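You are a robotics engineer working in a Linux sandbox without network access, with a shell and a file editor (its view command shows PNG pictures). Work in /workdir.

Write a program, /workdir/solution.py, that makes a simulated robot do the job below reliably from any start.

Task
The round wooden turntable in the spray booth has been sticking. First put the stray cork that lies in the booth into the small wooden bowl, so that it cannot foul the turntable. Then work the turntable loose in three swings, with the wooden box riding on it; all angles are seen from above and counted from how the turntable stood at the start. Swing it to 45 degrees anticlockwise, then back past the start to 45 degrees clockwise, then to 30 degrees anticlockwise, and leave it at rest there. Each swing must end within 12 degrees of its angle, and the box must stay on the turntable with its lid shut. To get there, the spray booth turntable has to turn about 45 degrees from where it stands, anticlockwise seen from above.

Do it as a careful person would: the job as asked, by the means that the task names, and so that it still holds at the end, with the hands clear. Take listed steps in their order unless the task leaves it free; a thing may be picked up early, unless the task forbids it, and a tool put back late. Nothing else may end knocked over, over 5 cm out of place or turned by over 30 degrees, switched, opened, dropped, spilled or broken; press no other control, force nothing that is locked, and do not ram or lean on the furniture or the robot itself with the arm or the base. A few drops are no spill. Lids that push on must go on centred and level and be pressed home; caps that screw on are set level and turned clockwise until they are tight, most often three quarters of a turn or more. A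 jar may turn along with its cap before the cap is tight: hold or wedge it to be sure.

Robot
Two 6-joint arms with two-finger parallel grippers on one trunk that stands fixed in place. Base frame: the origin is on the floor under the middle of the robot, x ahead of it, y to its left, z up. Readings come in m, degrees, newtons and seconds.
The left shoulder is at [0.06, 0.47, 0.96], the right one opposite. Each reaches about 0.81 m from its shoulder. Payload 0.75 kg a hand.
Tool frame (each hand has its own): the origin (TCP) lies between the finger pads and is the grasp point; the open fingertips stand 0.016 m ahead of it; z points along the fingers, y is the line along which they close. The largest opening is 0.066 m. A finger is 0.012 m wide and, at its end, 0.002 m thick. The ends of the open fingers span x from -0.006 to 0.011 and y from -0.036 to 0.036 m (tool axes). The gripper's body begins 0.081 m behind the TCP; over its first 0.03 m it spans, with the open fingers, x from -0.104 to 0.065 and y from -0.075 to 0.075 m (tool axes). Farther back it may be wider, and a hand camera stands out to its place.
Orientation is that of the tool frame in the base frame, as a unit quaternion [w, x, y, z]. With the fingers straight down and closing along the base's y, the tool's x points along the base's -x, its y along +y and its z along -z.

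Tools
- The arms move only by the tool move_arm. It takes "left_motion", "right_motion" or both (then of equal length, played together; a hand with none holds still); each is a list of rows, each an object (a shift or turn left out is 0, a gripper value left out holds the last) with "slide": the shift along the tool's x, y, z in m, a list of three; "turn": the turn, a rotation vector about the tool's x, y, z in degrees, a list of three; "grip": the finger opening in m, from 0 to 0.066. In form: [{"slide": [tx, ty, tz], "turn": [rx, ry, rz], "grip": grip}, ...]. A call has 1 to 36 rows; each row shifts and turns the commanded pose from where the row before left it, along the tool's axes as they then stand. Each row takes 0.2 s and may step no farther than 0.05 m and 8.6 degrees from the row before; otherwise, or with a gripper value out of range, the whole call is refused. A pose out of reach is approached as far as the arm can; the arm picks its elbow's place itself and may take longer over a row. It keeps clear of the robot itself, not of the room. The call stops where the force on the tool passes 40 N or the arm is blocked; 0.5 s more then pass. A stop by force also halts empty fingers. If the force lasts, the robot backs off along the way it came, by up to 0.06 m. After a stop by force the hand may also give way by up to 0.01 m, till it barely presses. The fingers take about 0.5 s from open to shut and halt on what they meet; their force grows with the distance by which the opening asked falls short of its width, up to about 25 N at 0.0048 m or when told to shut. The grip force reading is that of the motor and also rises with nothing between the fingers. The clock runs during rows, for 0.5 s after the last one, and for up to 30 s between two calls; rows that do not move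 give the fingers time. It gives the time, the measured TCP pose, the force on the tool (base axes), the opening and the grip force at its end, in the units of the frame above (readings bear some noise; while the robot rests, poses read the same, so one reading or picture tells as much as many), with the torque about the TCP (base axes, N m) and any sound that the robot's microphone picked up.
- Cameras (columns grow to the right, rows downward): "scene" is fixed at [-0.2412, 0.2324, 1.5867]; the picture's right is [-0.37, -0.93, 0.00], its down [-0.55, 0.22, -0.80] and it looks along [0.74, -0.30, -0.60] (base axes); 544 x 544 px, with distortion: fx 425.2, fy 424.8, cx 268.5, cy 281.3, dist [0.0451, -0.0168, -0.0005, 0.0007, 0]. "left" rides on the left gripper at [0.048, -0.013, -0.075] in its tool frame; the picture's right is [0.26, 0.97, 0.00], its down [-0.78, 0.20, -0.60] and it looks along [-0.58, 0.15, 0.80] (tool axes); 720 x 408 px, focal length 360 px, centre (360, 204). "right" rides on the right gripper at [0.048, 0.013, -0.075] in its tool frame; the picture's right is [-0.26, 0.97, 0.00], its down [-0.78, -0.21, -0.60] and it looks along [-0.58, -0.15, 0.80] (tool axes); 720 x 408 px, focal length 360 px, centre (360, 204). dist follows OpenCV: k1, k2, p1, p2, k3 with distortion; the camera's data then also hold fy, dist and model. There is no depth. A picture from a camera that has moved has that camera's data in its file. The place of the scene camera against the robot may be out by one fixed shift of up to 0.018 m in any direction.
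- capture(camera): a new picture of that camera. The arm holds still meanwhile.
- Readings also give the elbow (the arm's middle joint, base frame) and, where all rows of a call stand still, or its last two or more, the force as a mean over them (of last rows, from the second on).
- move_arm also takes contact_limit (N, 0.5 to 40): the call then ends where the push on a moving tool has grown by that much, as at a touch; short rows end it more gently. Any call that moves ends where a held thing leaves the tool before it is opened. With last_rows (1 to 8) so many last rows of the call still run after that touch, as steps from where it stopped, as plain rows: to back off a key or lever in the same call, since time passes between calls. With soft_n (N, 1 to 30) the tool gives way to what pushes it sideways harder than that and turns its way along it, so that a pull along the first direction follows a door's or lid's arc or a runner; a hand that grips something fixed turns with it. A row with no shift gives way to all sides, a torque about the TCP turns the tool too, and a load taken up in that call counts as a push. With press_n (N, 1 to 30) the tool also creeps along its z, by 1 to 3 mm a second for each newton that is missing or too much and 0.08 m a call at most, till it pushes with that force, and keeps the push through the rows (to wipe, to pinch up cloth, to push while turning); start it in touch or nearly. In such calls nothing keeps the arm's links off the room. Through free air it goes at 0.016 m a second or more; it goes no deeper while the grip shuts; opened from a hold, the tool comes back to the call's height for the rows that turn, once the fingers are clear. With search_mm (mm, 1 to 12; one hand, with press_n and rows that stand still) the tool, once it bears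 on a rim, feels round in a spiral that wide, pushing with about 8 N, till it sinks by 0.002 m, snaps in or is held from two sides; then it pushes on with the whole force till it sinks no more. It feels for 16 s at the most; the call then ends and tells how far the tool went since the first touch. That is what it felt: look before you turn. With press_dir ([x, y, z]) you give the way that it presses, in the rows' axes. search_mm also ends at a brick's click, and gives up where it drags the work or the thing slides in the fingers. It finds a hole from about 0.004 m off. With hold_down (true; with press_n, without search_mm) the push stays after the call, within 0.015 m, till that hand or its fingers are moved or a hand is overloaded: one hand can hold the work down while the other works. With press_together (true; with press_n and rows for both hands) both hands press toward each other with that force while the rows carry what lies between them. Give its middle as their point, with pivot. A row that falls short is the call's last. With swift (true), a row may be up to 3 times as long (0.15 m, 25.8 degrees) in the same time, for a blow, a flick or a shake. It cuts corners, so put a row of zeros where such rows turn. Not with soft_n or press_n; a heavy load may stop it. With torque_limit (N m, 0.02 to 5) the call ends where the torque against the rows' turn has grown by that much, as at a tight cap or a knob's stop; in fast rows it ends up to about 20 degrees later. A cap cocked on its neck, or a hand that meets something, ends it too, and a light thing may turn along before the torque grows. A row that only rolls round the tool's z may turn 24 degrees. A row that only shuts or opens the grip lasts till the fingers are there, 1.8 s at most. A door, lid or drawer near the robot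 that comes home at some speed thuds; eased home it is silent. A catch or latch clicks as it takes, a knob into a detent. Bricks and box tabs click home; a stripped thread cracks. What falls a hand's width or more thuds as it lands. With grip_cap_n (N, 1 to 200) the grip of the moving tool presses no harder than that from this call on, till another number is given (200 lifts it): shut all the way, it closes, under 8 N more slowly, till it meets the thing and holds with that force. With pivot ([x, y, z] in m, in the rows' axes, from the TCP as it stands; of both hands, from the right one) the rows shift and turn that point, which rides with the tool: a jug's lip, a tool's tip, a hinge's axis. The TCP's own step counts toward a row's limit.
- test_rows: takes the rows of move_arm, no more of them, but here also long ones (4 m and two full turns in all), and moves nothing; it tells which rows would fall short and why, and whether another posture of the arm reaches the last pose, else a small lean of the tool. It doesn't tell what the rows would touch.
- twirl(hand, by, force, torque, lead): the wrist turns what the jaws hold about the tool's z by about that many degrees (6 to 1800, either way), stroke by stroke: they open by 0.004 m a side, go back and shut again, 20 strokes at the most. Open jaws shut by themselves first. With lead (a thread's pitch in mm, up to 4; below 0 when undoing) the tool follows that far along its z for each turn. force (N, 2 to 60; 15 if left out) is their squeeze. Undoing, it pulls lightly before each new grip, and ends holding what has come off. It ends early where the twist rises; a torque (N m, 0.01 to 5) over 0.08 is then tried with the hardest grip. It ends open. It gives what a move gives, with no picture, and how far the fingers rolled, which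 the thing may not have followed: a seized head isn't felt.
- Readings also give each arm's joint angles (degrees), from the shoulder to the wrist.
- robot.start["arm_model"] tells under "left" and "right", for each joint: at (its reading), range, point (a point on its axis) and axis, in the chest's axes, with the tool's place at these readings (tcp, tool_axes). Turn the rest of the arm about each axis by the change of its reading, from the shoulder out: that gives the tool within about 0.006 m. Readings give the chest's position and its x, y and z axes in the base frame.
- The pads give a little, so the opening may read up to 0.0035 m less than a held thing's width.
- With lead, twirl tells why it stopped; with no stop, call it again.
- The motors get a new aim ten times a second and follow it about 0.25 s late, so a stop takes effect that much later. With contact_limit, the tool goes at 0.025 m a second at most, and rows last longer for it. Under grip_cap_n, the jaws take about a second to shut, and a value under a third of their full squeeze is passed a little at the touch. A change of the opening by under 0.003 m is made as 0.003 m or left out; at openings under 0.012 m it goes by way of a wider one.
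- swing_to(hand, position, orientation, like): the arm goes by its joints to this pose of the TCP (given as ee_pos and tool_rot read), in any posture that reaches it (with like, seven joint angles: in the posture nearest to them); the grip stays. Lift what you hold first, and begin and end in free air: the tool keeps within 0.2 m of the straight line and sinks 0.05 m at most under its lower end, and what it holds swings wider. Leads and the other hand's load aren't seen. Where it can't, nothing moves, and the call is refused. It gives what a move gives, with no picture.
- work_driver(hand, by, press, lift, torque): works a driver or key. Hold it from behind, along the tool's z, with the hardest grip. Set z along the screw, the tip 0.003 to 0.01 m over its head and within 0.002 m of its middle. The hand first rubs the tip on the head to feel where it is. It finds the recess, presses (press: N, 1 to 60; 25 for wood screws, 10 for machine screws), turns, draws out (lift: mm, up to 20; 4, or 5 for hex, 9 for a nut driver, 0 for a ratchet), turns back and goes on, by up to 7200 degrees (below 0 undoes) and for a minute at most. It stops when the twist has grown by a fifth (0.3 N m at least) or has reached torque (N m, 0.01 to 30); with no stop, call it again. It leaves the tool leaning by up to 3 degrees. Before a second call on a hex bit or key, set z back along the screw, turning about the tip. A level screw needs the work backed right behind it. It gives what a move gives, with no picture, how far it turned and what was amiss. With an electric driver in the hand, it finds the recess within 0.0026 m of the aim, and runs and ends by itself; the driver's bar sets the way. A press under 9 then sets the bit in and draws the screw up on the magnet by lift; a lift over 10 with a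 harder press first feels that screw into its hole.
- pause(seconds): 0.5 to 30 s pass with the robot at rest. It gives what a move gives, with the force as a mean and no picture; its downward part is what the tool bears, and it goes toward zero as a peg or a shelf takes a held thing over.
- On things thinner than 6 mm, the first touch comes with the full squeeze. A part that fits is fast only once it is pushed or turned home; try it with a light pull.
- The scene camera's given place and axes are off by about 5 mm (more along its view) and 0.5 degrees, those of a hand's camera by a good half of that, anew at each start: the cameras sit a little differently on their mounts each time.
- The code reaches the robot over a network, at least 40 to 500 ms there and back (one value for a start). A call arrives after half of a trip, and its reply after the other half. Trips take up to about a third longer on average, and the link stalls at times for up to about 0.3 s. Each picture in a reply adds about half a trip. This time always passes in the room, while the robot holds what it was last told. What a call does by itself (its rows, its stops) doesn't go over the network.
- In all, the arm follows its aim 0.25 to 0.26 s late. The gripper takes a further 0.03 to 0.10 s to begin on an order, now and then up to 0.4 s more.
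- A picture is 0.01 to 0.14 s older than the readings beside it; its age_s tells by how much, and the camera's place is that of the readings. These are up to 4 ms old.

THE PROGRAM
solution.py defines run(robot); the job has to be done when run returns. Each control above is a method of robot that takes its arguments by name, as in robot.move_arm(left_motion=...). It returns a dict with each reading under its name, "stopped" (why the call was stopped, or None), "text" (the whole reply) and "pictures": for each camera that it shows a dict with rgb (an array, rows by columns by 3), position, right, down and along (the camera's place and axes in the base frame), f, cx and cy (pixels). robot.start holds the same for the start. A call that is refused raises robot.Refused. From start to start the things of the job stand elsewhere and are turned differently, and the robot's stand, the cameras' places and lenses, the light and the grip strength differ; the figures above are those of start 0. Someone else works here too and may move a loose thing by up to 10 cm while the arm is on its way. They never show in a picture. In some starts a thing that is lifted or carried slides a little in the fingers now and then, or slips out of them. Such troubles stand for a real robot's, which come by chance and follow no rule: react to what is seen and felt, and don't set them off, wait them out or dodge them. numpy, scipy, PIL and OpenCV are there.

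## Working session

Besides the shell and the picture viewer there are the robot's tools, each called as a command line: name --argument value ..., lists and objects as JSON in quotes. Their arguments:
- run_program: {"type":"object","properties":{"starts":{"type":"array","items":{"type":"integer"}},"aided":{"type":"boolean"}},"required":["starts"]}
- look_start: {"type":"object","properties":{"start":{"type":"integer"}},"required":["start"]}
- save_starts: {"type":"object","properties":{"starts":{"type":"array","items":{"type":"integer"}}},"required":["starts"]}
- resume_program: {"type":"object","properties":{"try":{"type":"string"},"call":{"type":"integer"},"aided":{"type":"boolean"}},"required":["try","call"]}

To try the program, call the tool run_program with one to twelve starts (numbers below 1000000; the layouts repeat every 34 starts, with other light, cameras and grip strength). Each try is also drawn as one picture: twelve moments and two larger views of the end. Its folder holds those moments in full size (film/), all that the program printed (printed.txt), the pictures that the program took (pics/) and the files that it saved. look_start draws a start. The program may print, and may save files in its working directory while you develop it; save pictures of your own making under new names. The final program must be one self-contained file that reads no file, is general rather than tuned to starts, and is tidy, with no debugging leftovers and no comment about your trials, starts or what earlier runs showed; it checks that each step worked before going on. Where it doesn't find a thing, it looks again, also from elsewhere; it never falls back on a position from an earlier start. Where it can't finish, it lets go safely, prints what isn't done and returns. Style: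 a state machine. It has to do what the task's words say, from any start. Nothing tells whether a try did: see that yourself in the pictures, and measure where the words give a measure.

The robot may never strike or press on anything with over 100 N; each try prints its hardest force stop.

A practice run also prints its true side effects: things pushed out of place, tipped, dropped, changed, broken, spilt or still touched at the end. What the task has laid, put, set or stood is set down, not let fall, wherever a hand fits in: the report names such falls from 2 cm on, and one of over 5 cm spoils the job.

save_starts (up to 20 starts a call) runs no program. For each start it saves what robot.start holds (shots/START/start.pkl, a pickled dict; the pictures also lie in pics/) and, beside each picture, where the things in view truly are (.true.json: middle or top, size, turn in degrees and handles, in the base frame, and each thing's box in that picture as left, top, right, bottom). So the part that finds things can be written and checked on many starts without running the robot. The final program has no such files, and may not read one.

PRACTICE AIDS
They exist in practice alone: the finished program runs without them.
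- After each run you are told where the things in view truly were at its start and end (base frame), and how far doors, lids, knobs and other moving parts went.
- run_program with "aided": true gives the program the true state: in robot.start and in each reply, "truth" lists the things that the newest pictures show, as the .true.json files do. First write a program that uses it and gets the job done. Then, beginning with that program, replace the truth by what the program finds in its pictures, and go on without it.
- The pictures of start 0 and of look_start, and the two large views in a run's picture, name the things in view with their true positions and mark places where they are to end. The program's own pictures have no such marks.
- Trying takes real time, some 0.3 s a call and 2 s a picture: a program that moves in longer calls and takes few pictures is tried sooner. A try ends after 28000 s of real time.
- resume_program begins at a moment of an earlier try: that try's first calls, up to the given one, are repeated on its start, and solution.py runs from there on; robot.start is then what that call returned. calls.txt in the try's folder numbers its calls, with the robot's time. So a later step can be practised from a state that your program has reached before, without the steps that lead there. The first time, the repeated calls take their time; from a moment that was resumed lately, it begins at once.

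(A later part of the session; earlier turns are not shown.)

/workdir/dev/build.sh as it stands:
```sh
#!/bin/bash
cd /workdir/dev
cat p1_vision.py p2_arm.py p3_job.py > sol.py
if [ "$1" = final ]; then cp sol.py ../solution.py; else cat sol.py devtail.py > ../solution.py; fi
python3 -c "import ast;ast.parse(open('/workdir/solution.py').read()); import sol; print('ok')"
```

```bash
cd /workdir/dev && cat p1_vision.py
```

```text
"""Put the cork into the bowl, then work the spray booth turntable loose in three swings.

The left hand does the job. It finds things by fitting their known outlines to its pictures, so
that close work is measured from the hand itself. It turns the disc with its shut fingertips
pressed on the top near the rim, and reads the angle off the box that rides on it.
"""
from collections import Counter, namedtuple
from functools import cached_property

import cv2
import numpy as np
from scipy.ndimage import gaussian_filter1d, map_coordinates
from scipy.spatial.transform import Rotation

SWINGS = (45.0, -45.0, 30.0)
SWING_LIMIT = 12.0

# Sizes of the booth and its things (m). Heights are in the base frame.
FLOOR = 0.872
BOOTH_FRONT, BOOTH_BACK, BOOTH_SIDE = 0.30, 0.30, 0.385  # from the turntable's axis
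DISC_RADIUS, DISC_UNDER, DISC_TOP = 0.16, 0.900, 0.918
BOX_SIZE, BOX_RADIUS = np.array([0.102, 0.132, 0.083]), 0.085
BOWL_RADIUS, BOWL_HEIGHT, BOWL_BASE = 0.0575, 0.037, 0.007
CORK_HEIGHT = 0.030
UP = np.array([0.0, 0.0, 1.0])


# ---------------------------------------------------------------- geometry

def turn(axis, degrees):
    return Rotation.from_euler(axis, degrees, degrees=True).as_matrix()


def level(degrees):
    """The level unit vector that points this way."""
    return np.array([np.cos(np.radians(degrees)), np.sin(np.radians(degrees)), 0.0])


def bearing(vector):
    return np.degrees(np.arctan2(vector[1], vector[0]))


def apart(a, b):
    """Distance as seen from above."""
    return np.linalg.norm((np.asarray(a) - b)[..., :2], axis=-1)


def at_height(point, z):
    return np.array([point[0], point[1], z])


def wrap(degrees, period):
    return (degrees + period / 2) % period - period / 2


def lathe(profile, sides):
    """Points on a round body, given as (radius, height) pairs."""
    ring = np.array([level(a) for a in np.arange(sides) * 360 / sides])
    return np.vstack([radius * ring + height * UP for radius, height in profile])


def grid(*ranges):
    return np.stack(np.meshgrid(*ranges, indexing="ij"), -1).reshape(-1, len(ranges))


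def span(half, step):
    count = int(round(half / step))
    return np.arange(-count, count + 1) * step


# A shape's points are given from its reference place, which rests at the given height.
# Its load is the room taken by what rides on it and may hide its outline. Where its flank lies
# in shade, only colour tells its outline.
Shape = namedtuple("Shape", "points height radius load shaded", defaults=[None, False])
DISC = Shape(lathe([(DISC_RADIUS, 0), (DISC_RADIUS, DISC_UNDER - DISC_TOP)], 48),
             DISC_TOP, DISC_RADIUS, lathe([(BOX_RADIUS, 0), (BOX_RADIUS, BOX_SIZE[2])], 12), shaded=True)
DISC_FACE = DISC._replace(points=lathe([(DISC_RADIUS, 0)], 48), shaded=False)
BOWL = Shape(lathe([(BOWL_RADIUS, 0), (0.0545, -0.012), (0.047, -0.026), (0.033, -BOWL_HEIGHT)], 24),
             FLOOR + BOWL_HEIGHT, BOWL_RADIUS)
CORK = Shape(lathe([(0.0158, -CORK_HEIGHT / 2), (0.0127, CORK_HEIGHT / 2)], 16),
             FLOOR + CORK_HEIGHT / 2, 0.018)
BOX_CORNERS = np.array([(-1, -1, 0), (-1, 1, 0), (1, 1, 0), (1, -1, 0)]) * BOX_SIZE / 2

# A shut finger as the camera sees it, in the tool frame: the corners of its tip, then of its base.
FINGER = np.array([(-0.0037, 0, 0.016), (0.0065, 0.0016, 0.016), (0.0065, 0, 0.016),
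                   (-0.0161, 0, -0.06), (0.0232, 0.0292, -0.06), (0.0232, 0, -0.06)])
OPEN = 0.066


def finger_corners(gap):
    return [(FINGER + (0, gap / 2, 0)) * (1, side, 1) for side in (-1, 1)]


# ---------------------------------------------------------------- seeing

class View:
    """A picture with its camera, a map of how wooden each pixel looks, and what is hidden."""

    def __init__(self, picture):
        self.origin = np.array(picture["position"], float)
        self.axes = np.array([picture[name] for name in ("right", "down", "along")], float)
        self.focal = np.array([picture["f"], picture.get("fy", picture["f"])])
        self.centre = np.array([picture["cx"], picture["cy"]])
        self.radial = np.array(picture.get("dist", (0.0, 0.0)), float)[:2]
        self.rgb = np.asarray(picture["rgb"], np.float32)
        red, green, blue = np.moveaxis(cv2.GaussianBlur(self.rgb, (0, 0), 1.0), 2, 0)
        # The booth is grey, so the cooler pixels tell the camera's colour cast.
        cast = np.percentile(((red + 3) / (blue + 3))[red >= np.percentile(red, 40)], 15)
        self.wood = (red - min(cast, 1.25) * blue) / (red + 90)
        self.light = np.log(red + 40)
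        self.bright_wood = red - min(cast, 1.25) * blue + 0.15 * red
        self.hue = cv2.GaussianBlur((red - green) / (np.maximum(red - blue, 0) + 5), (0, 0), 1.5)
        self.hidden = np.zeros(red.shape, np.uint8)

    def hide(self, points, margin):
        """Blank out a convex body and this many pixels round it."""
        points = points[self.depth(points) > 0.012]
        if len(points) > 2:
            hull = [cv2.convexHull(np.clip(self.project(points), -5000, 5000).astype(np.int32))]
            cv2.fillPoly(self.hidden, hull, 1)
            cv2.polylines(self.hidden, hull, True, 1, 2 * margin)

    def slopes(self, blur):
        """The gradients of brightness and of woodenness."""
        layers = [cv2.GaussianBlur(layer, (0, 0), blur) * blur / 8 for layer in (0.25 * self.light, self.wood)]
        return [(cv2.Sobel(layer, -1, 1, 0), cv2.Sobel(layer, -1, 0, 1)) for layer in layers]

    @cached_property
    def colour_slopes(self):
        """The finest gradients of brightness and of two colour ratios."""
        red, green, blue = np.moveaxis(np.log(cv2.GaussianBlur(self.rgb, (0, 0), 0.8) + 25), 2, 0)
        return [(cv2.Sobel(layer, -1, 1, 0) / 8, cv2.Sobel(layer, -1, 0, 1) / 8)
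                for layer in (red, 4 * (red - green), 2 * (red - blue))]

    def depth(self, points):
        return (points - self.origin) @ self.axes[2]

    def project(self, points):
        local = (points - self.origin) @ self.axes.T
        flat = local[..., :2] / np.maximum(local[..., 2:], 0.01)
        square = np.minimum((flat ** 2).sum(-1, keepdims=True), 1.5)
        return flat * (1 + square * (self.radial[0] + square * self.radial[1])) * self.focal + self.centre

    def sample(self, image, pixels):
        return map_coordinates(image, [pixels[..., 1], pixels[..., 0]], order=1, mode="nearest")

    def shows(self, pixels):
        rows, columns = self.hidden.shape
        x, y = np.moveaxis(np.round(pixels).astype(int), -1, 0)
        inside = (x > 1) & (x < columns - 2) & (y > 1) & (y < rows - 2)
        return inside & (self.hidden[np.clip(y, 0, rows - 1), np.clip(x, 0, columns - 1)] == 0)

    def scale(self, places):
        """Pixels to a metre at these places."""
        return self.focal[0] / np.maximum(self.depth(places), 0.03)

    def outline(self, shape, places, count):
        """For a convex shape at each place: pixels round its silhouette, their outward normals,
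        and which of them its load leaves free."""
        normals = lathe([(1, 0)], 2 * count)[:, :2]
        rays = normals[::2]
        corners = self.project(places[:, None] + shape.points)
        middle = corners.mean(1, keepdims=True)
        support = ((corners - middle) @ normals.T).max(1)
        lengths = support[:, None] / np.maximum(rays @ normals.T, 1e-6)
        pixels = middle + lengths.min(2)[..., None] * rays
        free = np.ones(pixels.shape[:2], bool)
        if shape.load is not None:
            load = (self.project(places[:, None] + shape.load) @ rays.T).max(1, keepdims=True)
            free = (pixels @ rays.T > load).any(2)
        return pixels, normals[lengths.argmin(2)], free

    def grounded(self, place, height):
        """The place at a known height, by range and bearing, which a nodding camera leaves true."""
        ray = place - self.origin
        reach = np.sqrt(max(ray @ ray - (height - self.origin[2]) ** 2, 1e-6))
        return at_height(self.origin + reach * level(bearing(ray)), height)

    def straighten(self, place, height):
        """Nod the camera till this place lies at its known height; gives the place then."""
        true = self.grounded(place, height)
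        nod = Rotation.align_vectors([true - self.origin], [place - self.origin])[0]
        self.axes = self.axes @ nod.as_matrix().T
        return true


def outline_match(view, shape, places, width, count=24):
    """For each place, how much of the visible outline has wood within and none without, and how
    much of the outline is visible. The two sides are compared this far (m) from the outline."""
    pixels, normals, free = view.outline(shape, places, count)
    offset = normals * np.maximum(width * view.scale(places), 2.0)[:, None, None]
    visible = free & view.shows(pixels - offset) & view.shows(pixels + offset)
    within, without = view.sample(view.wood, pixels - offset), view.sample(view.wood, pixels + offset)
    contrast = np.clip((within - without) / (0.025 + 0.3 * np.maximum(within, 0)), 0, 1)
    contrast *= np.clip((within - 0.04) / 0.04, 0, 1)
    return (contrast * visible).sum(1) / np.maximum(visible.sum(1), 1), visible.mean(1)


def fit_outline(view, shape, place, width, height_doubt):
    """Shift a body till its outline lies on the picture's edges, looked for within width (m)."""
    start = place = np.array(place, float)
    probes = np.vstack([np.zeros(3), 0.001 * np.eye(3)])
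    layer = view.wood if shape.shaded else view.bright_wood
    for narrowing in (1.0, 1.0, 0.6, 0.6, 0.35, 0.35):
        pixels, normals, free = view.outline(shape, place + probes, 64)
        slopes = np.einsum("kij,ij->ik", pixels[1:] - pixels[0], normals[0]) / 0.001
        half = int(np.clip(narrowing * width * view.scale(place), 3, 40))
        steps = np.arange(-half, half + 1.0)
        lines = pixels[0][:, None] + steps[:, None] * normals[0][:, None]
        fall = -gaussian_filter1d(view.sample(layer, lines), 1.0, order=1, mode="nearest")
        fall = np.maximum(fall, 0) * view.shows(lines)
        strength = fall.max(1) * (free[0] & view.shows(pixels[0]))
        peak = (fall * (1 - 0.5 * (steps / half) ** 2)).argmax(1)
        close = fall * (np.abs(steps - steps[peak][:, None]) <= 1)
        misses = (close @ steps) / (close.sum(1) + 1e-9)
        trust = np.minimum(strength / (np.percentile(strength, 85) + 1e-9), 1) ** 2
        prior = np.diag(1 / np.array([0.05, 0.05, height_doubt]))
        shift = np.zeros(3)
        for _ in range(4):
            weight = np.sqrt(trust / (1 + ((misses - slopes @ shift) / (0.3 * half)) ** 2)) / 4
            shift = np.linalg.lstsq(np.vstack([slopes * weight[:, None], prior]),
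                                    np.r_[misses * weight, prior @ (start - place)], rcond=None)[0]
        place = place + shift
    return place


def polish(view, shape, place, width, steps=5):
    """Shift a near body, by up to width (m) at its outline, till that lies on the sharpest edges
    of brightness or colour. Gives its place and how sharp they are (0 to 1)."""
    for half in (width, width / 4):
        ray = place - view.origin
        across = np.cross(view.axes[1], ray) / np.linalg.norm(np.cross(view.axes[1], ray))
        ways = np.array([across, np.cross(ray, across) / np.linalg.norm(ray), 0.8 * ray / shape.radius])
        places = place + grid(*[span(half, half / steps)] * 3) @ ways
        pixels, normals, _ = view.outline(shape, places, 48)
        rises = [view.sample(dx, pixels) * normals[..., 0] + view.sample(dy, pixels) * normals[..., 1]
                 for dx, dy in view.colour_slopes]
        sharpness = np.where(view.shows(pixels), np.tanh(np.linalg.norm(rises, axis=0) / 0.08), 0.6).mean(1)
        place = places[sharpness.argmax()]
    return place, sharpness.max()


Sighting = namedtuple("Sighting", "place match visible")


def find(view, shape, near, within, allowed=None, least_visible=0.4):
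    """Look for a thing within this distance of a place. Gives where it seems to be, or None."""
    step = np.clip(shape.radius / 9, 0.004, 0.012)
    # A camera that points a few degrees off makes far things seem too high or too low.
    doubt = 0.004 + 0.06 * apart(near, view.origin)
    rises = span(doubt, 0.012) if shape.radius > 0.03 else [0.0]
    places = grid(span(within, step), span(within, step), rises) + at_height(near, shape.height)
    keep = (apart(places, near) <= within) & (view.depth(places) > 0.05)
    if allowed is not None:
        keep &= allowed(places)
    places = places[keep]
    rough = view.project(places[:, None] + 0.6 * shape.points[::7])
    wooden = (view.sample(view.wood, rough) > 0.07) & view.shows(rough)
    places = places[wooden.mean(1) > least_visible / 2]
    if not len(places):
        return None
    parts = [outline_match(view, shape, part, step)
             for part in np.array_split(places, len(places) // 2000 + 1)]
    match, visible = np.concatenate(parts, axis=1)
    merit = (match - 0.4) * visible * (visible > 0.8 * least_visible)
    best = None
    for _ in range(4):
        if merit.max() < 0.06:
            break
        seed = places[merit.argmax()]
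        merit[apart(places, seed) < 0.5 * shape.radius] = 0
        place = fit_outline(view, shape, seed, 1.5 * step, doubt)
        (fits,), (shown,) = outline_match(view, shape, place[None], 0.5 * step, 48)
        if fits > 0.6 and shown >= least_visible and abs(place[2] - shape.height) < 0.012 + 2 * doubt:
            if best is None or (fits - 0.4) * shown > (best.match - 0.4) * best.visible:
                best = Sighting(place, fits, shown)
    return best


def cork_shape(heading):
    """The cork upright, or on its side with its axis along this heading."""
    if heading is None:
        return CORK
    return CORK._replace(points=CORK.points @ (turn("z", heading) @ turn("y", 96)).T)


def cork_attitude(view, place):
    """The place and heading (None if upright) at which the cork's outline fits best."""
    fits = {}
    for heading in (None, *range(0, 360, 20)):
        shape = cork_shape(heading)
        fits[heading] = polish(view, shape, fit_outline(view, shape, place, 0.005, 0.01), 0.002, steps=2)
    heading = max(fits, key=lambda way: fits[way][1] + 0.03 * (way is None))
    return polish(view, cork_shape(heading), fits[heading][0], 0.0025)[0], heading


def cork_match_in_bowl(view, bowl):
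    """How clearly something of the cork's shape and redder hue shows within the bowl (0 to 1)."""
    shifts = grid(span(0.028, 0.002), span(0.028, 0.002), [0.0])
    middle = bowl + (BOWL_BASE + CORK_HEIGHT / 2 - BOWL_HEIGHT) * UP
    pixels, normals, _ = view.outline(CORK, middle + shifts[apart(shifts, 0) < 0.028], 32)
    offset = normals * 0.004 * view.scale(middle)
    within, without = view.sample(view.hue, pixels - offset), view.sample(view.hue, pixels + offset)
    return np.percentile(np.clip((within - without) / 0.06, 0, 1), 30, axis=1).max()


def edge_match(view, slopes, edges, shifts, contrast):
    """How well straight edges, given by their ends, lie on the picture's, for each shift."""
    points = edges[:, :1] + np.linspace(0.1, 0.9, 7)[:, None] * (edges[:, 1:] - edges[:, :1])
    pixels = view.project(points + shifts[:, None, None])
    tangent = pixels[:, :, -1:] - pixels[:, :, :1]
    tangent /= np.linalg.norm(tangent, axis=-1, keepdims=True)
    across = [view.sample(dx, pixels) * tangent[..., 1] - view.sample(dy, pixels) * tangent[..., 0]
              for dx, dy in slopes]
    return (np.tanh(np.linalg.norm(across, axis=0) / contrast) * view.shows(pixels)).mean((1, 2))


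class Mount:
    """How far the camera sits off its given place on the hand, learnt from the open fingertips."""

    SHIFTS = grid(span(0.011, 0.001), span(0.008, 0.001), span(0.011, 0.001))

    def __init__(self):
        self.scores = -30 * (self.SHIFTS ** 2).sum(1)
        self.pictures = 0

    def learn(self, view, pose):
        edges = np.array([edge for corners in finger_corners(OPEN) for edge in (
            corners[[0, 2]], *((corners[k], 0.6 * corners[k] + 0.4 * corners[k + 3]) for k in (0, 1)))])
        edges = edges @ pose.rotation.T + pose.position
        self.scores += edge_match(view, view.slopes(1.2), edges, -self.SHIFTS @ pose.rotation.T, 0.02)
        self.pictures += 1

    @property
    def shift(self):
        return self.SHIFTS[self.scores.argmax()]


def box_edges(view, place, yaw):
    """The ends of the box's edges that show from this camera, the lid's four first."""
    corners, rise = BOX_CORNERS @ turn("z", yaw).T + place, BOX_SIZE[2] * UP
    sides = np.stack([corners, np.roll(corners, -1, 0)], axis=1)
    facing = ((view.origin - sides.mean(1)) * (sides.mean(1) - place)).sum(1) > 0
    uprights = np.stack([corners, corners + rise], axis=1)[facing != np.roll(facing, 1)]
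    return np.vstack([sides + rise, sides[facing], uprights])


BoxSighting = namedtuple("BoxSighting", "place yaw match")


def find_box(view, disc, within):
    """The box on the disc: its place and its yaw, which repeats every half turn; or None."""
    def refit(box, yaws, across, rises, blur, lid_only=False):
        slopes, shifts = view.slopes(blur), grid(across, across, rises)
        count, contrast = (4, 0.02) if lid_only else (None, 0.012)
        scores = np.array([edge_match(view, slopes, box_edges(view, box.place, box.yaw + yaw)[:count],
                                      shifts, contrast) for yaw in yaws])
        i, j = np.unravel_index(scores.argmax(), scores.shape)
        return BoxSighting(box.place + shifts[j], box.yaw + yaws[i], scores.max())

    box = refit(BoxSighting(disc, 0.0, 0.0), span(90, 5), span(within, 0.007), [0.0], 2.5)
    box = refit(box, span(7, 1), span(0.008, 0.002), [0.0], 1.2)
    if box.match < 0.4:
        return None
    # The lid's edges are the sharpest, so they have the last word on the yaw.
    lid = refit(box, span(5, 1), span(0.006, 0.002), span(0.009, 0.003), 1.6, lid_only=True)
    lid = refit(lid, span(2, 0.25), span(0.002, 0.0005), span(0.003, 0.003), 1.0, lid_only=True)
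    return box._replace(yaw=lid.yaw)
```

```bash
cd /workdir/dev && cat p2_arm.py; ./build.sh
```

```text
# ---------------------------------------------------------------- moving

Pose = namedtuple("Pose", "position rotation")
FINGERS_DOWN = np.diag([-1.0, 1.0, -1.0])
# A nearly stretched arm reads its friction as a great force, so this much reach (m) is kept spare.
AMPLE_SPARE, EASY_SPARE, LEAST_SPARE = 0.07, 0.03, 0.018

# Friction leaves each joint this far (degrees) behind its aim, when it falls and when it rises.
LAG_FALLING = np.radians([-0.2, -1.6, -0.5, -0.15, -0.6, -0.2])
LAG_RISING = np.radians([0.2, 0.4, 0.6, 0.15, 0.1, 0.2])


class Stopped(Exception):
    """The robot ended a move early."""


def lean_of(pose):
    """How far the fingers lean from straight down (degrees)."""
    return np.degrees(np.arccos(np.clip(-pose.rotation[2, 2], -1, 1)))


def subdivide(poses, step, degrees=7.5):
    path = [poses[0]]
    for a, b in zip(poses, poses[1:]):
        shift, spin = b.position - a.position, Rotation.from_matrix(a.rotation.T @ b.rotation).as_rotvec()
        count = int(max(np.linalg.norm(shift) / step, np.degrees(np.linalg.norm(spin)) / degrees)) + 1
        for part in np.arange(1, count + 1) / count:
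            path.append(Pose(a.position + part * shift,
                             a.rotation @ Rotation.from_rotvec(part * spin).as_matrix()))
    return path


def rows_along(path):
    return [{"slide": (a.rotation.T @ (b.position - a.position)).tolist(),
             "turn": Rotation.from_matrix(a.rotation.T @ b.rotation).as_rotvec(degrees=True).tolist()}
            for a, b in zip(path, path[1:])]


class Arm:
    """One arm: what it can reach, and moves that allow for the friction of its joints."""

    def __init__(self, robot, side):
        self.robot, self.side, self.reading = robot, side, robot.start
        model = robot.start["arm_model"][side]
        chest, frame = np.array(robot.start["chest position"]), np.array(robot.start["chest axes"])
        self.joints = [i for i, (low, high) in enumerate(model["range"]) if high > low]
        self.rest = np.radians(model["at"])[self.joints]
        self.pivots = np.array(model["point"])[self.joints] @ frame + chest
        self.axes = np.array(model["axis"])[self.joints] @ frame
        self.tool = Pose(np.array(model["tcp"]) @ frame + chest,
                         Rotation.from_matrix((np.array(model["tool_axes"]) @ frame).T).as_matrix())
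        self.shoulder, elbow, wrist = self.pivots[[1, 2, 4]]
        self.upper, self.fore = np.linalg.norm(elbow - self.shoulder), np.linalg.norm(wrist - elbow)
        self.hand = np.linalg.norm(self.tool.position - wrist)
        self.lag = np.zeros(6)

    @property
    def pose(self):
        w, x, y, z = self.reading[self.side + "_tool_rot"]
        return Pose(np.array(self.reading[self.side + "_ee_pos"], float),
                    Rotation.from_quat([x, y, z, w]).as_matrix())

    @property
    def gap(self):
        return self.reading[self.side + "_finger_gap"]

    def heading(self, point):
        return bearing(point - self.shoulder)

    def posture(self, pose):
        """How far the arm is from being stretched out (m), and the wrist's bend (degrees)."""
        wrist = pose.position - self.hand * pose.rotation[:, 2] - self.shoulder
        length = np.linalg.norm(wrist)
        inner = np.arccos(min((self.fore ** 2 + length ** 2 - self.upper ** 2) / (2 * self.fore * length), 1))
        slope = np.arcsin(wrist[2] / length) - inner
        forearm = np.cos(slope) * level(bearing(wrist)) + np.sin(slope) * UP
        bend = np.degrees(np.arccos(np.clip(forearm @ pose.rotation[:, 2], -1, 1)))
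        return self.upper + self.fore - length, bend

    def leaning(self, point, lean, veer=0.0, roll=0.0):
        """The rotation with the fingers leaning away from the shoulder, or veering from that way."""
        return (turn("z", self.heading(point) + veer) @ turn("y", -lean) @ FINGERS_DOWN
                @ turn("z", -roll))

    def pose_at(self, point, lean, veer=0.0, roll=0.0):
        """A pose at this point that leans as told, or as much more as it takes to get there."""
        for lean in np.arange(lean, max(lean + 1, 72)):
            pose = Pose(np.array(point, float), self.leaning(point, lean, veer, roll))
            if self.posture(pose)[0] > (EASY_SPARE if lean < 50 else LEAST_SPARE):
                break
        return pose

    def eased(self, pose, spare):
        """This pose, leaning further from the shoulder till so much reach is spare."""
        nod = Rotation.from_rotvec(level(self.heading(pose.position) - 90), degrees=True).as_matrix()
        for _ in range(30):
            if self.posture(pose)[0] > spare:
                break
            pose = Pose(pose.position, nod @ pose.rotation)
        return pose

    def shifted(self, point):
        """The present pose moved to this point, leaning further if that would stretch the arm."""
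        spare = np.clip(self.posture(self.pose)[0] + 0.002, LEAST_SPARE, AMPLE_SPARE)
        return self.eased(Pose(np.array(point, float), self.pose.rotation), spare)

    def forward(self, angles):
        """The tool's pose at these joint angles, and the Jacobian there."""
        rotation, shift, pivots, axes = np.eye(3), np.zeros(3), [], []
        for axis, pivot, angle in zip(self.axes, self.pivots, angles - self.rest):
            pivots.append(rotation @ pivot + shift)
            axes.append(rotation @ axis)
            rotation = rotation @ Rotation.from_rotvec(angle * axis).as_matrix()
            shift = pivots[-1] - rotation @ pivot
        position = rotation @ self.tool.position + shift
        jacobian = np.hstack([np.cross(axes, position - np.array(pivots)), axes]).T
        return Pose(position, rotation @ self.tool.rotation), jacobian

    def solve(self, pose, angles):
        for _ in range(8):
            now, jacobian = self.forward(angles)
            miss = np.r_[pose.position - now.position,
                         Rotation.from_matrix(pose.rotation @ now.rotation.T).as_rotvec()]
            angles = angles + np.linalg.solve(jacobian.T @ jacobian + 2e-4 * np.eye(6), jacobian.T @ miss)
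        return angles, jacobian

    def aim(self, pose, jacobian):
        lead = jacobian @ self.lag
        return Pose(pose.position + lead[:3], Rotation.from_rotvec(lead[3:]).as_matrix() @ pose.rotation)

    def play(self, rows, **options):
        for first in range(0, len(rows), 36):
            self.reading = self.robot.move_arm(**{self.side + "_motion": rows[first:first + 36]}, **options)
            if self.reading["stopped"]:
                self.lag = (LAG_FALLING + LAG_RISING) / 2
                raise Stopped(self.reading["stopped"])

    def move(self, *goals, step=0.04, share=1.0):
        """Go through these poses in straight lines, each joint aiming ahead by its lag.
        A joint that turns back is given this share of the change in its lag."""
        path = subdivide([self.pose, *goals], step)
        if min(self.posture(pose)[0] for pose in path) < 0.06:
            path = subdivide([self.pose, *goals], min(step, 0.02))
        angles = np.radians(self.reading[self.side + "_joint angles"])[self.joints]
        angles, jacobian = self.solve(path[0], angles)
        aims = [self.aim(path[0], jacobian)]
        least, most = (self.lag + share * (end - self.lag) for end in (LAG_FALLING, LAG_RISING))
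        for before, pose in zip(path, path[1:]):
            ahead, next_jacobian = self.solve(pose, angles)
            self.lag = np.clip(self.lag + 8 * (ahead - angles), least, most)
            if len(aims) == 1:
                aims.append(self.aim(before, jacobian))
            angles, jacobian = ahead, next_jacobian
            aims.append(self.aim(pose, jacobian))
        self.play(rows_along(subdivide(aims, 0.049, 8.4)))

    def settle(self, goal, within, step=0.02):
        """Go to a pose and correct till the readings are this near (m). Tells whether they are."""
        miss = np.linalg.norm(self.pose.position - goal.position)
        for _ in range(4):
            if miss < within:
                break
            self.move(goal, step=step, share=1.0 if miss > 0.02 else 0.6)
            before, miss = miss, np.linalg.norm(self.pose.position - goal.position)
            if miss > max(0.012, before / 2):
                break  # something is in the way
        return miss < 2 * within

    def grip(self, gap, force=200):
        self.play([{"grip": float(np.clip(gap, 0, OPEN))}], grip_cap_n=force)

    def press_along(self, force, poses=(), still_rows=0):
        """Press straight down while standing still or going through these poses."""
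        rows = [{}] * still_rows + rows_along(subdivide([self.pose, *poses], 0.04))
        self.lag = LAG_RISING.copy()
        self.play(rows, press_n=force, press_dir=(self.pose.rotation.T @ -UP).tolist())


# ---------------------------------------------------------------- keeping clear

def finger_points(gap):
    """Points on the fingers' edges in the tool frame; the fingers flare towards their base."""
    z = np.arange(0.016, -0.082, -0.004)
    front = np.interp(-z, [-0.016, 0.038, 0.050, 0.081], [0.011, 0.022, 0.031, 0.035])
    outer = gap / 2 + np.interp(-z, [-0.016, 0.050], [0.003, 0.030])
    return np.vstack([np.c_[x, side * y, z] for x in (front, 0.005 - front)
                      for y in (outer, np.full(len(z), gap / 2)) for side in (-1, 1)])


BODY_POINTS = np.vstack([
    grid(span(0.035, 0.035), span(0.075, 0.025), [-0.081, -0.111]),  # the rail
    grid([-0.104, -0.07], span(0.03, 0.03), [-0.081, -0.111]),  # the bracket
    grid([0.035, 0.065], [-0.028, 0.002], [-0.066, -0.09]),  # the camera
    lathe([(0.05, z) for z in (-0.14, -0.18, -0.22)], 8)])  # the wrist


def hand_points(pose, gap):
    return np.vstack([BODY_POINTS, finger_points(gap)]) @ pose.rotation.T + pose.position


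def floor_clearance(pose, gap):
    """The hand's height over the floor; its body's place is less sure than its fingertips'."""
    heights = hand_points(pose, gap)[:, 2] - FLOOR
    return min(heights[:len(BODY_POINTS)].min() - 0.006, heights.min())


def post_distance(points, centre, radius, top):
    """Distance from an upright cylinder, below 0 within it."""
    out = np.stack([apart(points, centre) - radius, points[:, 2] - top])
    return np.linalg.norm(np.maximum(out, 0), axis=0) + np.minimum(out.max(0), 0)


def box_distance(points, box):
    return post_distance(points, box, BOX_RADIUS, DISC_TOP + BOX_SIZE[2]) - 0.005


def bowl_distance(points, bowl):
    """Distance from the bowl's wall."""
    height = points[:, 2] - bowl[2]
    radius = np.interp(height, [-0.030, -0.022, -0.012, 0], [0.035, 0.045, 0.051, 0.055])
    return np.hypot(apart(points, bowl) - radius, np.maximum(height, 0)) - 0.003


class Booth:
    """What is known of the booth. The spray can stands somewhere in its back right quarter."""

    def __init__(self):
        self.disc = self.box = self.bowl = None

    def inside(self, places, margin):
        x, y = np.moveaxis((places - self.disc)[..., :2], -1, 0)
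        return (x > margin - BOOTH_FRONT) & (x < BOOTH_BACK) & (np.abs(y) < BOOTH_SIDE - margin)

    def clearance(self, pose, gap):
        """The least distance of the hand from the walls and from what stands on the floor."""
        points = hand_points(pose, gap)
        x, y, z = (points - at_height(self.disc, FLOOR)).T
        distances = [np.maximum(BOOTH_SIDE - np.abs(y), -BOOTH_FRONT - x).min() - 0.005,
                     np.max([0.11 - x, y + 0.12, z - 0.2], axis=0).min() + 0.01,
                     post_distance(points, self.disc, DISC_RADIUS, DISC_TOP).min()]
        if self.box is not None:
            distances.append(box_distance(points, self.box.place).min())
        if self.bowl is not None:
            distances.append(bowl_distance(points, self.bowl).min())
        return min(distances)

    def way_round(self, start, end):
        """Points from start to end that keep off the turntable."""
        points = np.linspace(start, end, int(apart(start, end) / 0.04) + 2)[1:]
        for point in points[:-1]:
            short = DISC_RADIUS + 0.04 - apart(point, self.disc)
            point += max(short, 0) * level(bearing(point - self.disc))
        return points
ok
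```

run_program --starts '[15,2,4,7,9,19]' --aided true

```text
start 15: the program ran to its end; ended at 179 s after 108 calls; force stops 0; side effects: none; picture: runs/012_start15/film.png
truly, at the start (base frame, m): bottle cork middle [0.493, 0.189, 0.887], turned -20.0 degrees; nut bowl middle [0.587, 0.001, 0.891], turned -3.0 degrees; spray booth turntable middle [0.74, 0.25, 0.906], turned to 0.0 degrees (shut 0.0, open 360.0); settled paint tin middle [0.52, -0.45, 0.927], turned -90.0 degrees; spray booth fan switch middle [0.431, -0.18, 1.156], turned to -0.0 degrees (shut 0.0, open 50.0); tin shaker door middle [0.729, -0.454, 1.101], turned to 0.0 degrees (shut 0.0, open 110.0)
truly, at the end (base frame, m): bottle cork middle [0.602, 0.0, 0.894], turned -140.0 degrees; nut bowl middle [0.587, 0.001, 0.891], turned -3.0 degrees; spray booth turntable middle [0.74, 0.25, 0.906], turned to 28.1 degrees (shut 0.0, open 360.0); settled paint tin middle [0.52, -0.45, 0.927], turned -90.0 degrees; spray booth fan switch middle [0.431, -0.18, 1.156], turned to -0.0 degrees (shut 0.0, open 50.0); keepsake box lid middle [0.738, 0.249, 0.996], turned to -0.0 degrees (shut 0.0, open 100.0); keepsake box middle [0.74, 0.25, 0.954], turned -62.0 degrees; tin shaker door middle [0.729, -0.454, 1.101], turned to 0.0 degrees (shut 0.0, open 110.0)
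truly, parts that move: spray booth turntable turns from 0 (shut) to 360 (open) degrees: 0 at the start, -44.1 to 44.9 on the way, 28.1 at the end; spray booth fan switch turns from 0 (shut) to 50 (open) degrees: -0 at the start, -0 to -0 on the way, -0 at the end; tin shaker door turns from 0 (shut) to 110 (open) degrees: 0 at the start, 0 to 0 on the way, 0 at the end; keepsake box lid turns from 0 (shut) to 100 (open) degrees: -0 at the start, -0 to -0 on the way, -0 at the end; lacquer spray can button slides from 0 (shut) to 3 (open) mm: -0 at the start, -0 to -0 on the way, -0 at the end
forced drop
The cork has left the fingers; looking for it.
The swing to 45 degrees ended at 44.
The swing to -45 degrees ended at -43.
The swing to 30 degrees ended at 29.
Done: the cork is in the bowl and the turntable has made its three swings.

start 2: the program ran to its end; ended at 170 s after 96 calls; force stops 0; side effects: none; picture: runs/012_start2/film.png
truly, at the start (base frame, m): bottle cork middle [0.58, 0.046, 0.887], turned -115.0 degrees; nut bowl middle [0.577, -0.079, 0.891], turned -172.0 degrees; spray booth turntable middle [0.74, 0.25, 0.906], turned to 0.0 degrees (shut 0.0, open 360.0); settled paint tin middle [0.52, -0.45, 0.927], turned -90.0 degrees; resin inlay tile middle [0.53, -0.85, 0.888], turned -82.0 degrees; spray booth fan switch middle [0.431, -0.18, 1.156], turned to -0.0 degrees (shut 0.0, open 50.0); tin shaker door middle [0.729, -0.454, 1.101], turned to 0.0 degrees (shut 0.0, open 110.0); curing box door middle [0.729, -0.855, 1.066], turned to 0.0 degrees (shut 0.0, open 110.0); curing box start button middle [0.734, -0.828, 0.906], slid to -0.0 (shut 0.0, open 0.004)
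truly, at the end (base frame, m): bottle cork middle [0.56, -0.078, 0.894], turned -111.0 degrees; nut bowl middle [0.577, -0.079, 0.891], turned -172.0 degrees; spray booth turntable middle [0.74, 0.25, 0.906], turned to 26.4 degrees (shut 0.0, open 360.0); settled paint tin middle [0.52, -0.45, 0.927], turned -90.0 degrees; resin inlay tile middle [0.53, -0.85, 0.888], turned -82.0 degrees; keepsake box lid middle [0.738, 0.249, 0.996], turned to -0.0 degrees (shut 0.0, open 100.0); keepsake box middle [0.74, 0.25, 0.954], turned -64.0 degrees; tin shaker door middle [0.729, -0.454, 1.101], turned to 0.0 degrees (shut 0.0, open 110.0); curing box door middle [0.729, -0.855, 1.066], turned to 0.0 degrees (shut 0.0, open 110.0); curing box start button middle [0.734, -0.828, 0.906], slid to -0.0 (shut 0.0, open 0.004)
truly, parts that move: spray booth turntable turns from 0 (shut) to 360 (open) degrees: 0 at the start, -45.2 to 43 on the way, 26.4 at the end; spray booth fan switch turns from 0 (shut) to 50 (open) degrees: -0 at the start, -0 to -0 on the way, -0 at the end; tin shaker door turns from 0 (shut) to 110 (open) degrees: 0 at the start, 0 to 0 on the way, 0 at the end; curing box door turns from 0 (shut) to 110 (open) degrees: 0 at the start, 0 to 0 on the way, 0 at the end; curing box start button slides from 0 (shut) to 4 (open) mm: -0 at the start, -0 to -0 on the way, -0 at the end; keepsake box lid turns from 0 (shut) to 100 (open) degrees: -0 at the start, -0 to -0 on the way, -0 at the end; lacquer spray can button slides from 0 (shut) to 3 (open) mm: -0 at the start, -0 to -0 on the way, -0 at the end
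forced drop
The cork has left the fingers; looking for it.
The swing to 45 degrees ended at 41.
The swing to -45 degrees ended at -42.
The swing to 30 degrees ended at 26.
Done: the cork is in the bowl and the turntable has made its three swings.

start 4: the program ran to its end; ended at 153 s after 94 calls; force stops 0; side effects: none; picture: runs/012_start4/film.png
truly, at the start (base frame, m): bottle cork middle [0.39, 0.247, 0.887], turned 69.0 degrees; nut bowl middle [0.586, 0.028, 0.891], turned 48.0 degrees; spray booth turntable middle [0.64, 0.25, 0.906], turned to 0.0 degrees (shut 0.0, open 360.0); spray booth fan switch middle [0.331, -0.18, 1.156], turned to -0.0 degrees (shut 0.0, open 50.0); keepsake box lid middle [0.638, 0.25, 0.996], turned to -0.0 degrees (shut 0.0, open 100.0); keepsake box middle [0.64, 0.25, 0.954], turned -90.0 degrees
truly, at the end (base frame, m): bottle cork middle [0.595, 0.03, 0.894], turned -19.0 degrees; nut bowl middle [0.586, 0.028, 0.891], turned 48.0 degrees; spray booth turntable middle [0.64, 0.25, 0.906], turned to 26.6 degrees (shut 0.0, open 360.0); spray booth fan switch middle [0.331, -0.18, 1.156], turned to -0.0 degrees (shut 0.0, open 50.0); settled paint tin middle [0.42, -0.45, 0.927], turned -90.0 degrees; keepsake box lid middle [0.638, 0.249, 0.996], turned to -0.0 degrees (shut 0.0, open 100.0); keepsake box middle [0.64, 0.25, 0.954], turned -63.0 degrees
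truly, parts that move: spray booth turntable turns from 0 (shut) to 360 (open) degrees: 0 at the start, -42.7 to 43.2 on the way, 26.6 at the end; spray booth fan switch turns from 0 (shut) to 50 (open) degrees: -0 at the start, -0 to -0 on the way, -0 at the end; keepsake box lid turns from 0 (shut) to 100 (open) degrees: -0 at the start, -0 to -0 on the way, -0 at the end; lacquer spray can button slides from 0 (shut) to 3 (open) mm: -0 at the start, -0 to -0 on the way, -0 at the end
forced drop
The cork has left the fingers; looking for it.
The swing to 45 degrees ended at 43.
The swing to -45 degrees ended at -41.
The swing to 30 degrees ended at 28.
Done: the cork is in the bowl and the turntable has made its three swings.

start 7: the program ran to its end; ended at 166 s after 93 calls; force stops 0; side effects: none; picture: runs/012_start7/film.png
truly, at the start (base frame, m): bottle cork middle [0.394, 0.094, 0.887], turned -70.0 degrees; nut bowl middle [0.542, -0.024, 0.891], turned -109.0 degrees; spray booth turntable middle [0.59, 0.3, 0.906], turned to 0.0 degrees (shut 0.0, open 360.0); keepsake box lid middle [0.588, 0.3, 0.996], turned to -0.0 degrees (shut 0.0, open 100.0); settled paint tin middle [0.37, -0.4, 0.927], turned -90.0 degrees; keepsake box middle [0.59, 0.3, 0.954], turned -90.0 degrees; tin shaker door middle [0.579, -0.404, 1.101], turned to 0.0 degrees (shut 0.0, open 110.0); spray booth fan switch middle [0.281, -0.13, 1.156], turned to -0.0 degrees (shut 0.0, open 50.0); tin shaker stop button middle [0.584, -0.422, 0.912], slid to -0.0 (shut 0.0, open 0.004); tin shaker start button middle [0.584, -0.378, 0.912], slid to -0.0 (shut 0.0, open 0.004); resin inlay tile middle [0.38, -0.8, 0.888], turned -82.0 degrees;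 curing box door middle [0.579, -0.805, 1.066], turned to 0.0 degrees (shut 0.0, open 110.0)
truly, at the end (base frame, m): bottle cork middle [0.537, -0.025, 0.894], turned -90.0 degrees; nut bowl middle [0.542, -0.024, 0.891], turned -109.0 degrees; spray booth turntable middle [0.59, 0.3, 0.906], turned to 26.9 degrees (shut 0.0, open 360.0); settled paint tin middle [0.37, -0.4, 0.927], turned -90.0 degrees; tin shaker door middle [0.579, -0.404, 1.101], turned to 0.0 degrees (shut 0.0, open 110.0); spray booth fan switch middle [0.281, -0.13, 1.156], turned to -0.0 degrees (shut 0.0, open 50.0); keepsake box lid middle [0.588, 0.299, 0.996], turned to -0.0 degrees (shut 0.0, open 100.0); tin shaker stop button middle [0.584, -0.422, 0.912], slid to -0.0 (shut 0.0, open 0.004); tin shaker start button middle [0.584, -0.378, 0.912], slid to -0.0 (shut 0.0, open 0.004); keepsake box middle [0.59, 0.3, 0.954], turned -63.0 degrees; resin inlay tile middle [0.38, -0.8, 0.888], turned -82.0 degrees; curing box door middle [0.579, -0.805, 1.066], turned to 0.0 degrees (shut 0.0, open 110.0)
truly, parts that move: spray booth turntable turns from 0 (shut) to 360 (open) degrees: 0 at the start, -45.5 to 44.4 on the way, 26.9 at the end; keepsake box lid turns from 0 (shut) to 100 (open) degrees: -0 at the start, -0 to -0 on the way, -0 at the end; tin shaker door turns from 0 (shut) to 110 (open) degrees: 0 at the start, 0 to 0 on the way, 0 at the end; spray booth fan switch turns from 0 (shut) to 50 (open) degrees: -0 at the start, -0 to -0 on the way, -0 at the end; tin shaker stop button slides from 0 (shut) to 4 (open) mm: -0 at the start, -0 to -0 on the way, -0 at the end; tin shaker start button slides from 0 (shut) to 4 (open) mm: -0 at the start, -0 to -0 on the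 way, -0 at the end; curing box door turns from 0 (shut) to 110 (open) degrees: 0 at the start, 0 to 0 on the way, 0 at the end; lacquer spray can button slides from 0 (shut) to 3 (open) mm: -0 at the start, -0 to -0 on the way, -0 at the end
forced drop
The cork has left the fingers; looking for it.
The swing to 45 degrees ended at 42.
The swing to -45 degrees ended at -43.
The swing to 30 degrees ended at 26.
Done: the cork is in the bowl and the turntable has made its three swings.

start 9: the program ran to its end; ended at 229 s after 116 calls; force stops 0; side effects: none; picture: runs/012_start9/film.png
truly, at the start (base frame, m): bottle cork middle [0.501, 0.12, 0.887], turned 172.0 degrees; nut bowl middle [0.598, -0.016, 0.891], turned 81.0 degrees; spray booth turntable middle [0.64, 0.25, 0.906], turned to 0.0 degrees (shut 0.0, open 360.0); spray booth fan switch middle [0.331, -0.18, 1.156], turned to -0.0 degrees (shut 0.0, open 50.0); keepsake box lid middle [0.638, 0.25, 0.996], turned to -0.0 degrees (shut 0.0, open 100.0); keepsake box middle [0.64, 0.25, 0.954], turned -90.0 degrees; settled paint tin middle [0.42, -0.45, 0.927], turned -90.0 degrees
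truly, at the end (base frame, m): bottle cork middle [0.591, -0.013, 0.894], turned 48.0 degrees; nut bowl middle [0.598, -0.016, 0.891], turned 81.0 degrees; spray booth turntable middle [0.64, 0.25, 0.906], turned to 30.0 degrees (shut 0.0, open 360.0); spray booth fan switch middle [0.331, -0.18, 1.156], turned to -0.0 degrees (shut 0.0, open 50.0); keepsake box lid middle [0.638, 0.249, 0.996], turned to -0.0 degrees (shut 0.0, open 100.0); settled paint tin middle [0.42, -0.45, 0.927], turned -90.0 degrees; keepsake box middle [0.64, 0.25, 0.954], turned -60.0 degrees
truly, parts that move: spray booth turntable turns from 0 (shut) to 360 (open) degrees: 0 at the start, -48.4 to 42.6 on the way, 30 at the end; spray booth fan switch turns from 0 (shut) to 50 (open) degrees: -0 at the start, -0 to -0 on the way, -0 at the end; keepsake box lid turns from 0 (shut) to 100 (open) degrees: -0 at the start, -0 to -0 on the way, -0 at the end; lacquer spray can button slides from 0 (shut) to 3 (open) mm: -0 at the start, -0 to -0 on the way, -0 at the end
forced drop
The cork has left the fingers; looking for it.
The swing to 45 degrees ended at 41.
The swing to -45 degrees ended at -43.
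The swing to 30 degrees ended at 29.
Done: the cork is in the bowl and the turntable has made its three swings.

start 19: the program ran to its end; ended at 157 s after 85 calls; force stops 0; side effects: bottle cork was dropped, not set down; bottle cork was let fall 5 cm into its place; picture: runs/012_start19/film.png
truly, at the start (base frame, m): bottle cork middle [0.638, 0.032, 0.887], turned -53.0 degrees; nut bowl middle [0.463, 0.087, 0.891], turned -9.0 degrees; spray booth turntable middle [0.59, 0.3, 0.906], turned to 0.0 degrees (shut 0.0, open 360.0); keepsake box lid middle [0.588, 0.3, 0.996], turned to -0.0 degrees (shut 0.0, open 100.0); settled paint tin middle [0.37, -0.4, 0.927], turned -90.0 degrees; keepsake box middle [0.59, 0.3, 0.954], turned -90.0 degrees; tin shaker door middle [0.579, -0.404, 1.101], turned to 0.0 degrees (shut 0.0, open 110.0); spray booth fan switch middle [0.281, -0.13, 1.156], turned to -0.0 degrees (shut 0.0, open 50.0); tin shaker stop button middle [0.584, -0.422, 0.912], slid to -0.0 (shut 0.0, open 0.004); tin shaker start button middle [0.584, -0.378, 0.912], slid to -0.0 (shut 0.0, open 0.004); resin inlay tile middle [0.38, -0.8, 0.888], turned -82.0 degrees; curing box door middle [0.579, -0.805, 1.066], turned to 0.0 degrees (shut 0.0, open 110.0)
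truly, at the end (base frame, m): bottle cork middle [0.475, 0.099, 0.894], turned -76.0 degrees; nut bowl middle [0.463, 0.087, 0.891], turned -8.0 degrees; spray booth turntable middle [0.59, 0.3, 0.906], turned to 27.5 degrees (shut 0.0, open 360.0); settled paint tin middle [0.37, -0.4, 0.927], turned -90.0 degrees; tin shaker door middle [0.579, -0.404, 1.101], turned to 0.0 degrees (shut 0.0, open 110.0); spray booth fan switch middle [0.281, -0.13, 1.156], turned to -0.0 degrees (shut 0.0, open 50.0); keepsake box lid middle [0.588, 0.299, 0.996], turned to -0.0 degrees (shut 0.0, open 100.0); tin shaker stop button middle [0.584, -0.422, 0.912], slid to -0.0 (shut 0.0, open 0.004); tin shaker start button middle [0.584, -0.378, 0.912], slid to -0.0 (shut 0.0, open 0.004); keepsake box middle [0.59, 0.3, 0.954], turned -63.0 degrees; resin inlay tile middle [0.38, -0.8, 0.888], turned -82.0 degrees; curing box door middle [0.579, -0.805, 1.066], turned to 0.0 degrees (shut 0.0, open 110.0)
truly, parts that move: spray booth turntable turns from 0 (shut) to 360 (open) degrees: 0 at the start, -47.8 to 43.1 on the way, 27.5 at the end; keepsake box lid turns from 0 (shut) to 100 (open) degrees: -0 at the start, -0 to -0 on the way, -0 at the end; tin shaker door turns from 0 (shut) to 110 (open) degrees: 0 at the start, 0 to 0 on the way, 0 at the end; spray booth fan switch turns from 0 (shut) to 50 (open) degrees: -0 at the start, -0 to -0 on the way, -0 at the end; tin shaker stop button slides from 0 (shut) to 4 (open) mm: -0 at the start, -0 to -0 on the way, -0 at the end; tin shaker start button slides from 0 (shut) to 4 (open) mm: -0 at the start, -0 to -0 on the way, -0 at the end; curing box door turns from 0 (shut) to 110 (open) degrees: 0 at the start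, 0 to 0 on the way, 0 at the end; lacquer spray can button slides from 0 (shut) to 3 (open) mm: -0 at the start, -0 to -0 on the way, -0 at the end
forced drop
The cork has left the fingers; looking for it.
The swing to 45 degrees ended at 41.
The swing to -45 degrees ended at -44.
The swing to 30 degrees ended at 29.
Done: the cork is in the bowl and the turntable has made its three swings.
```

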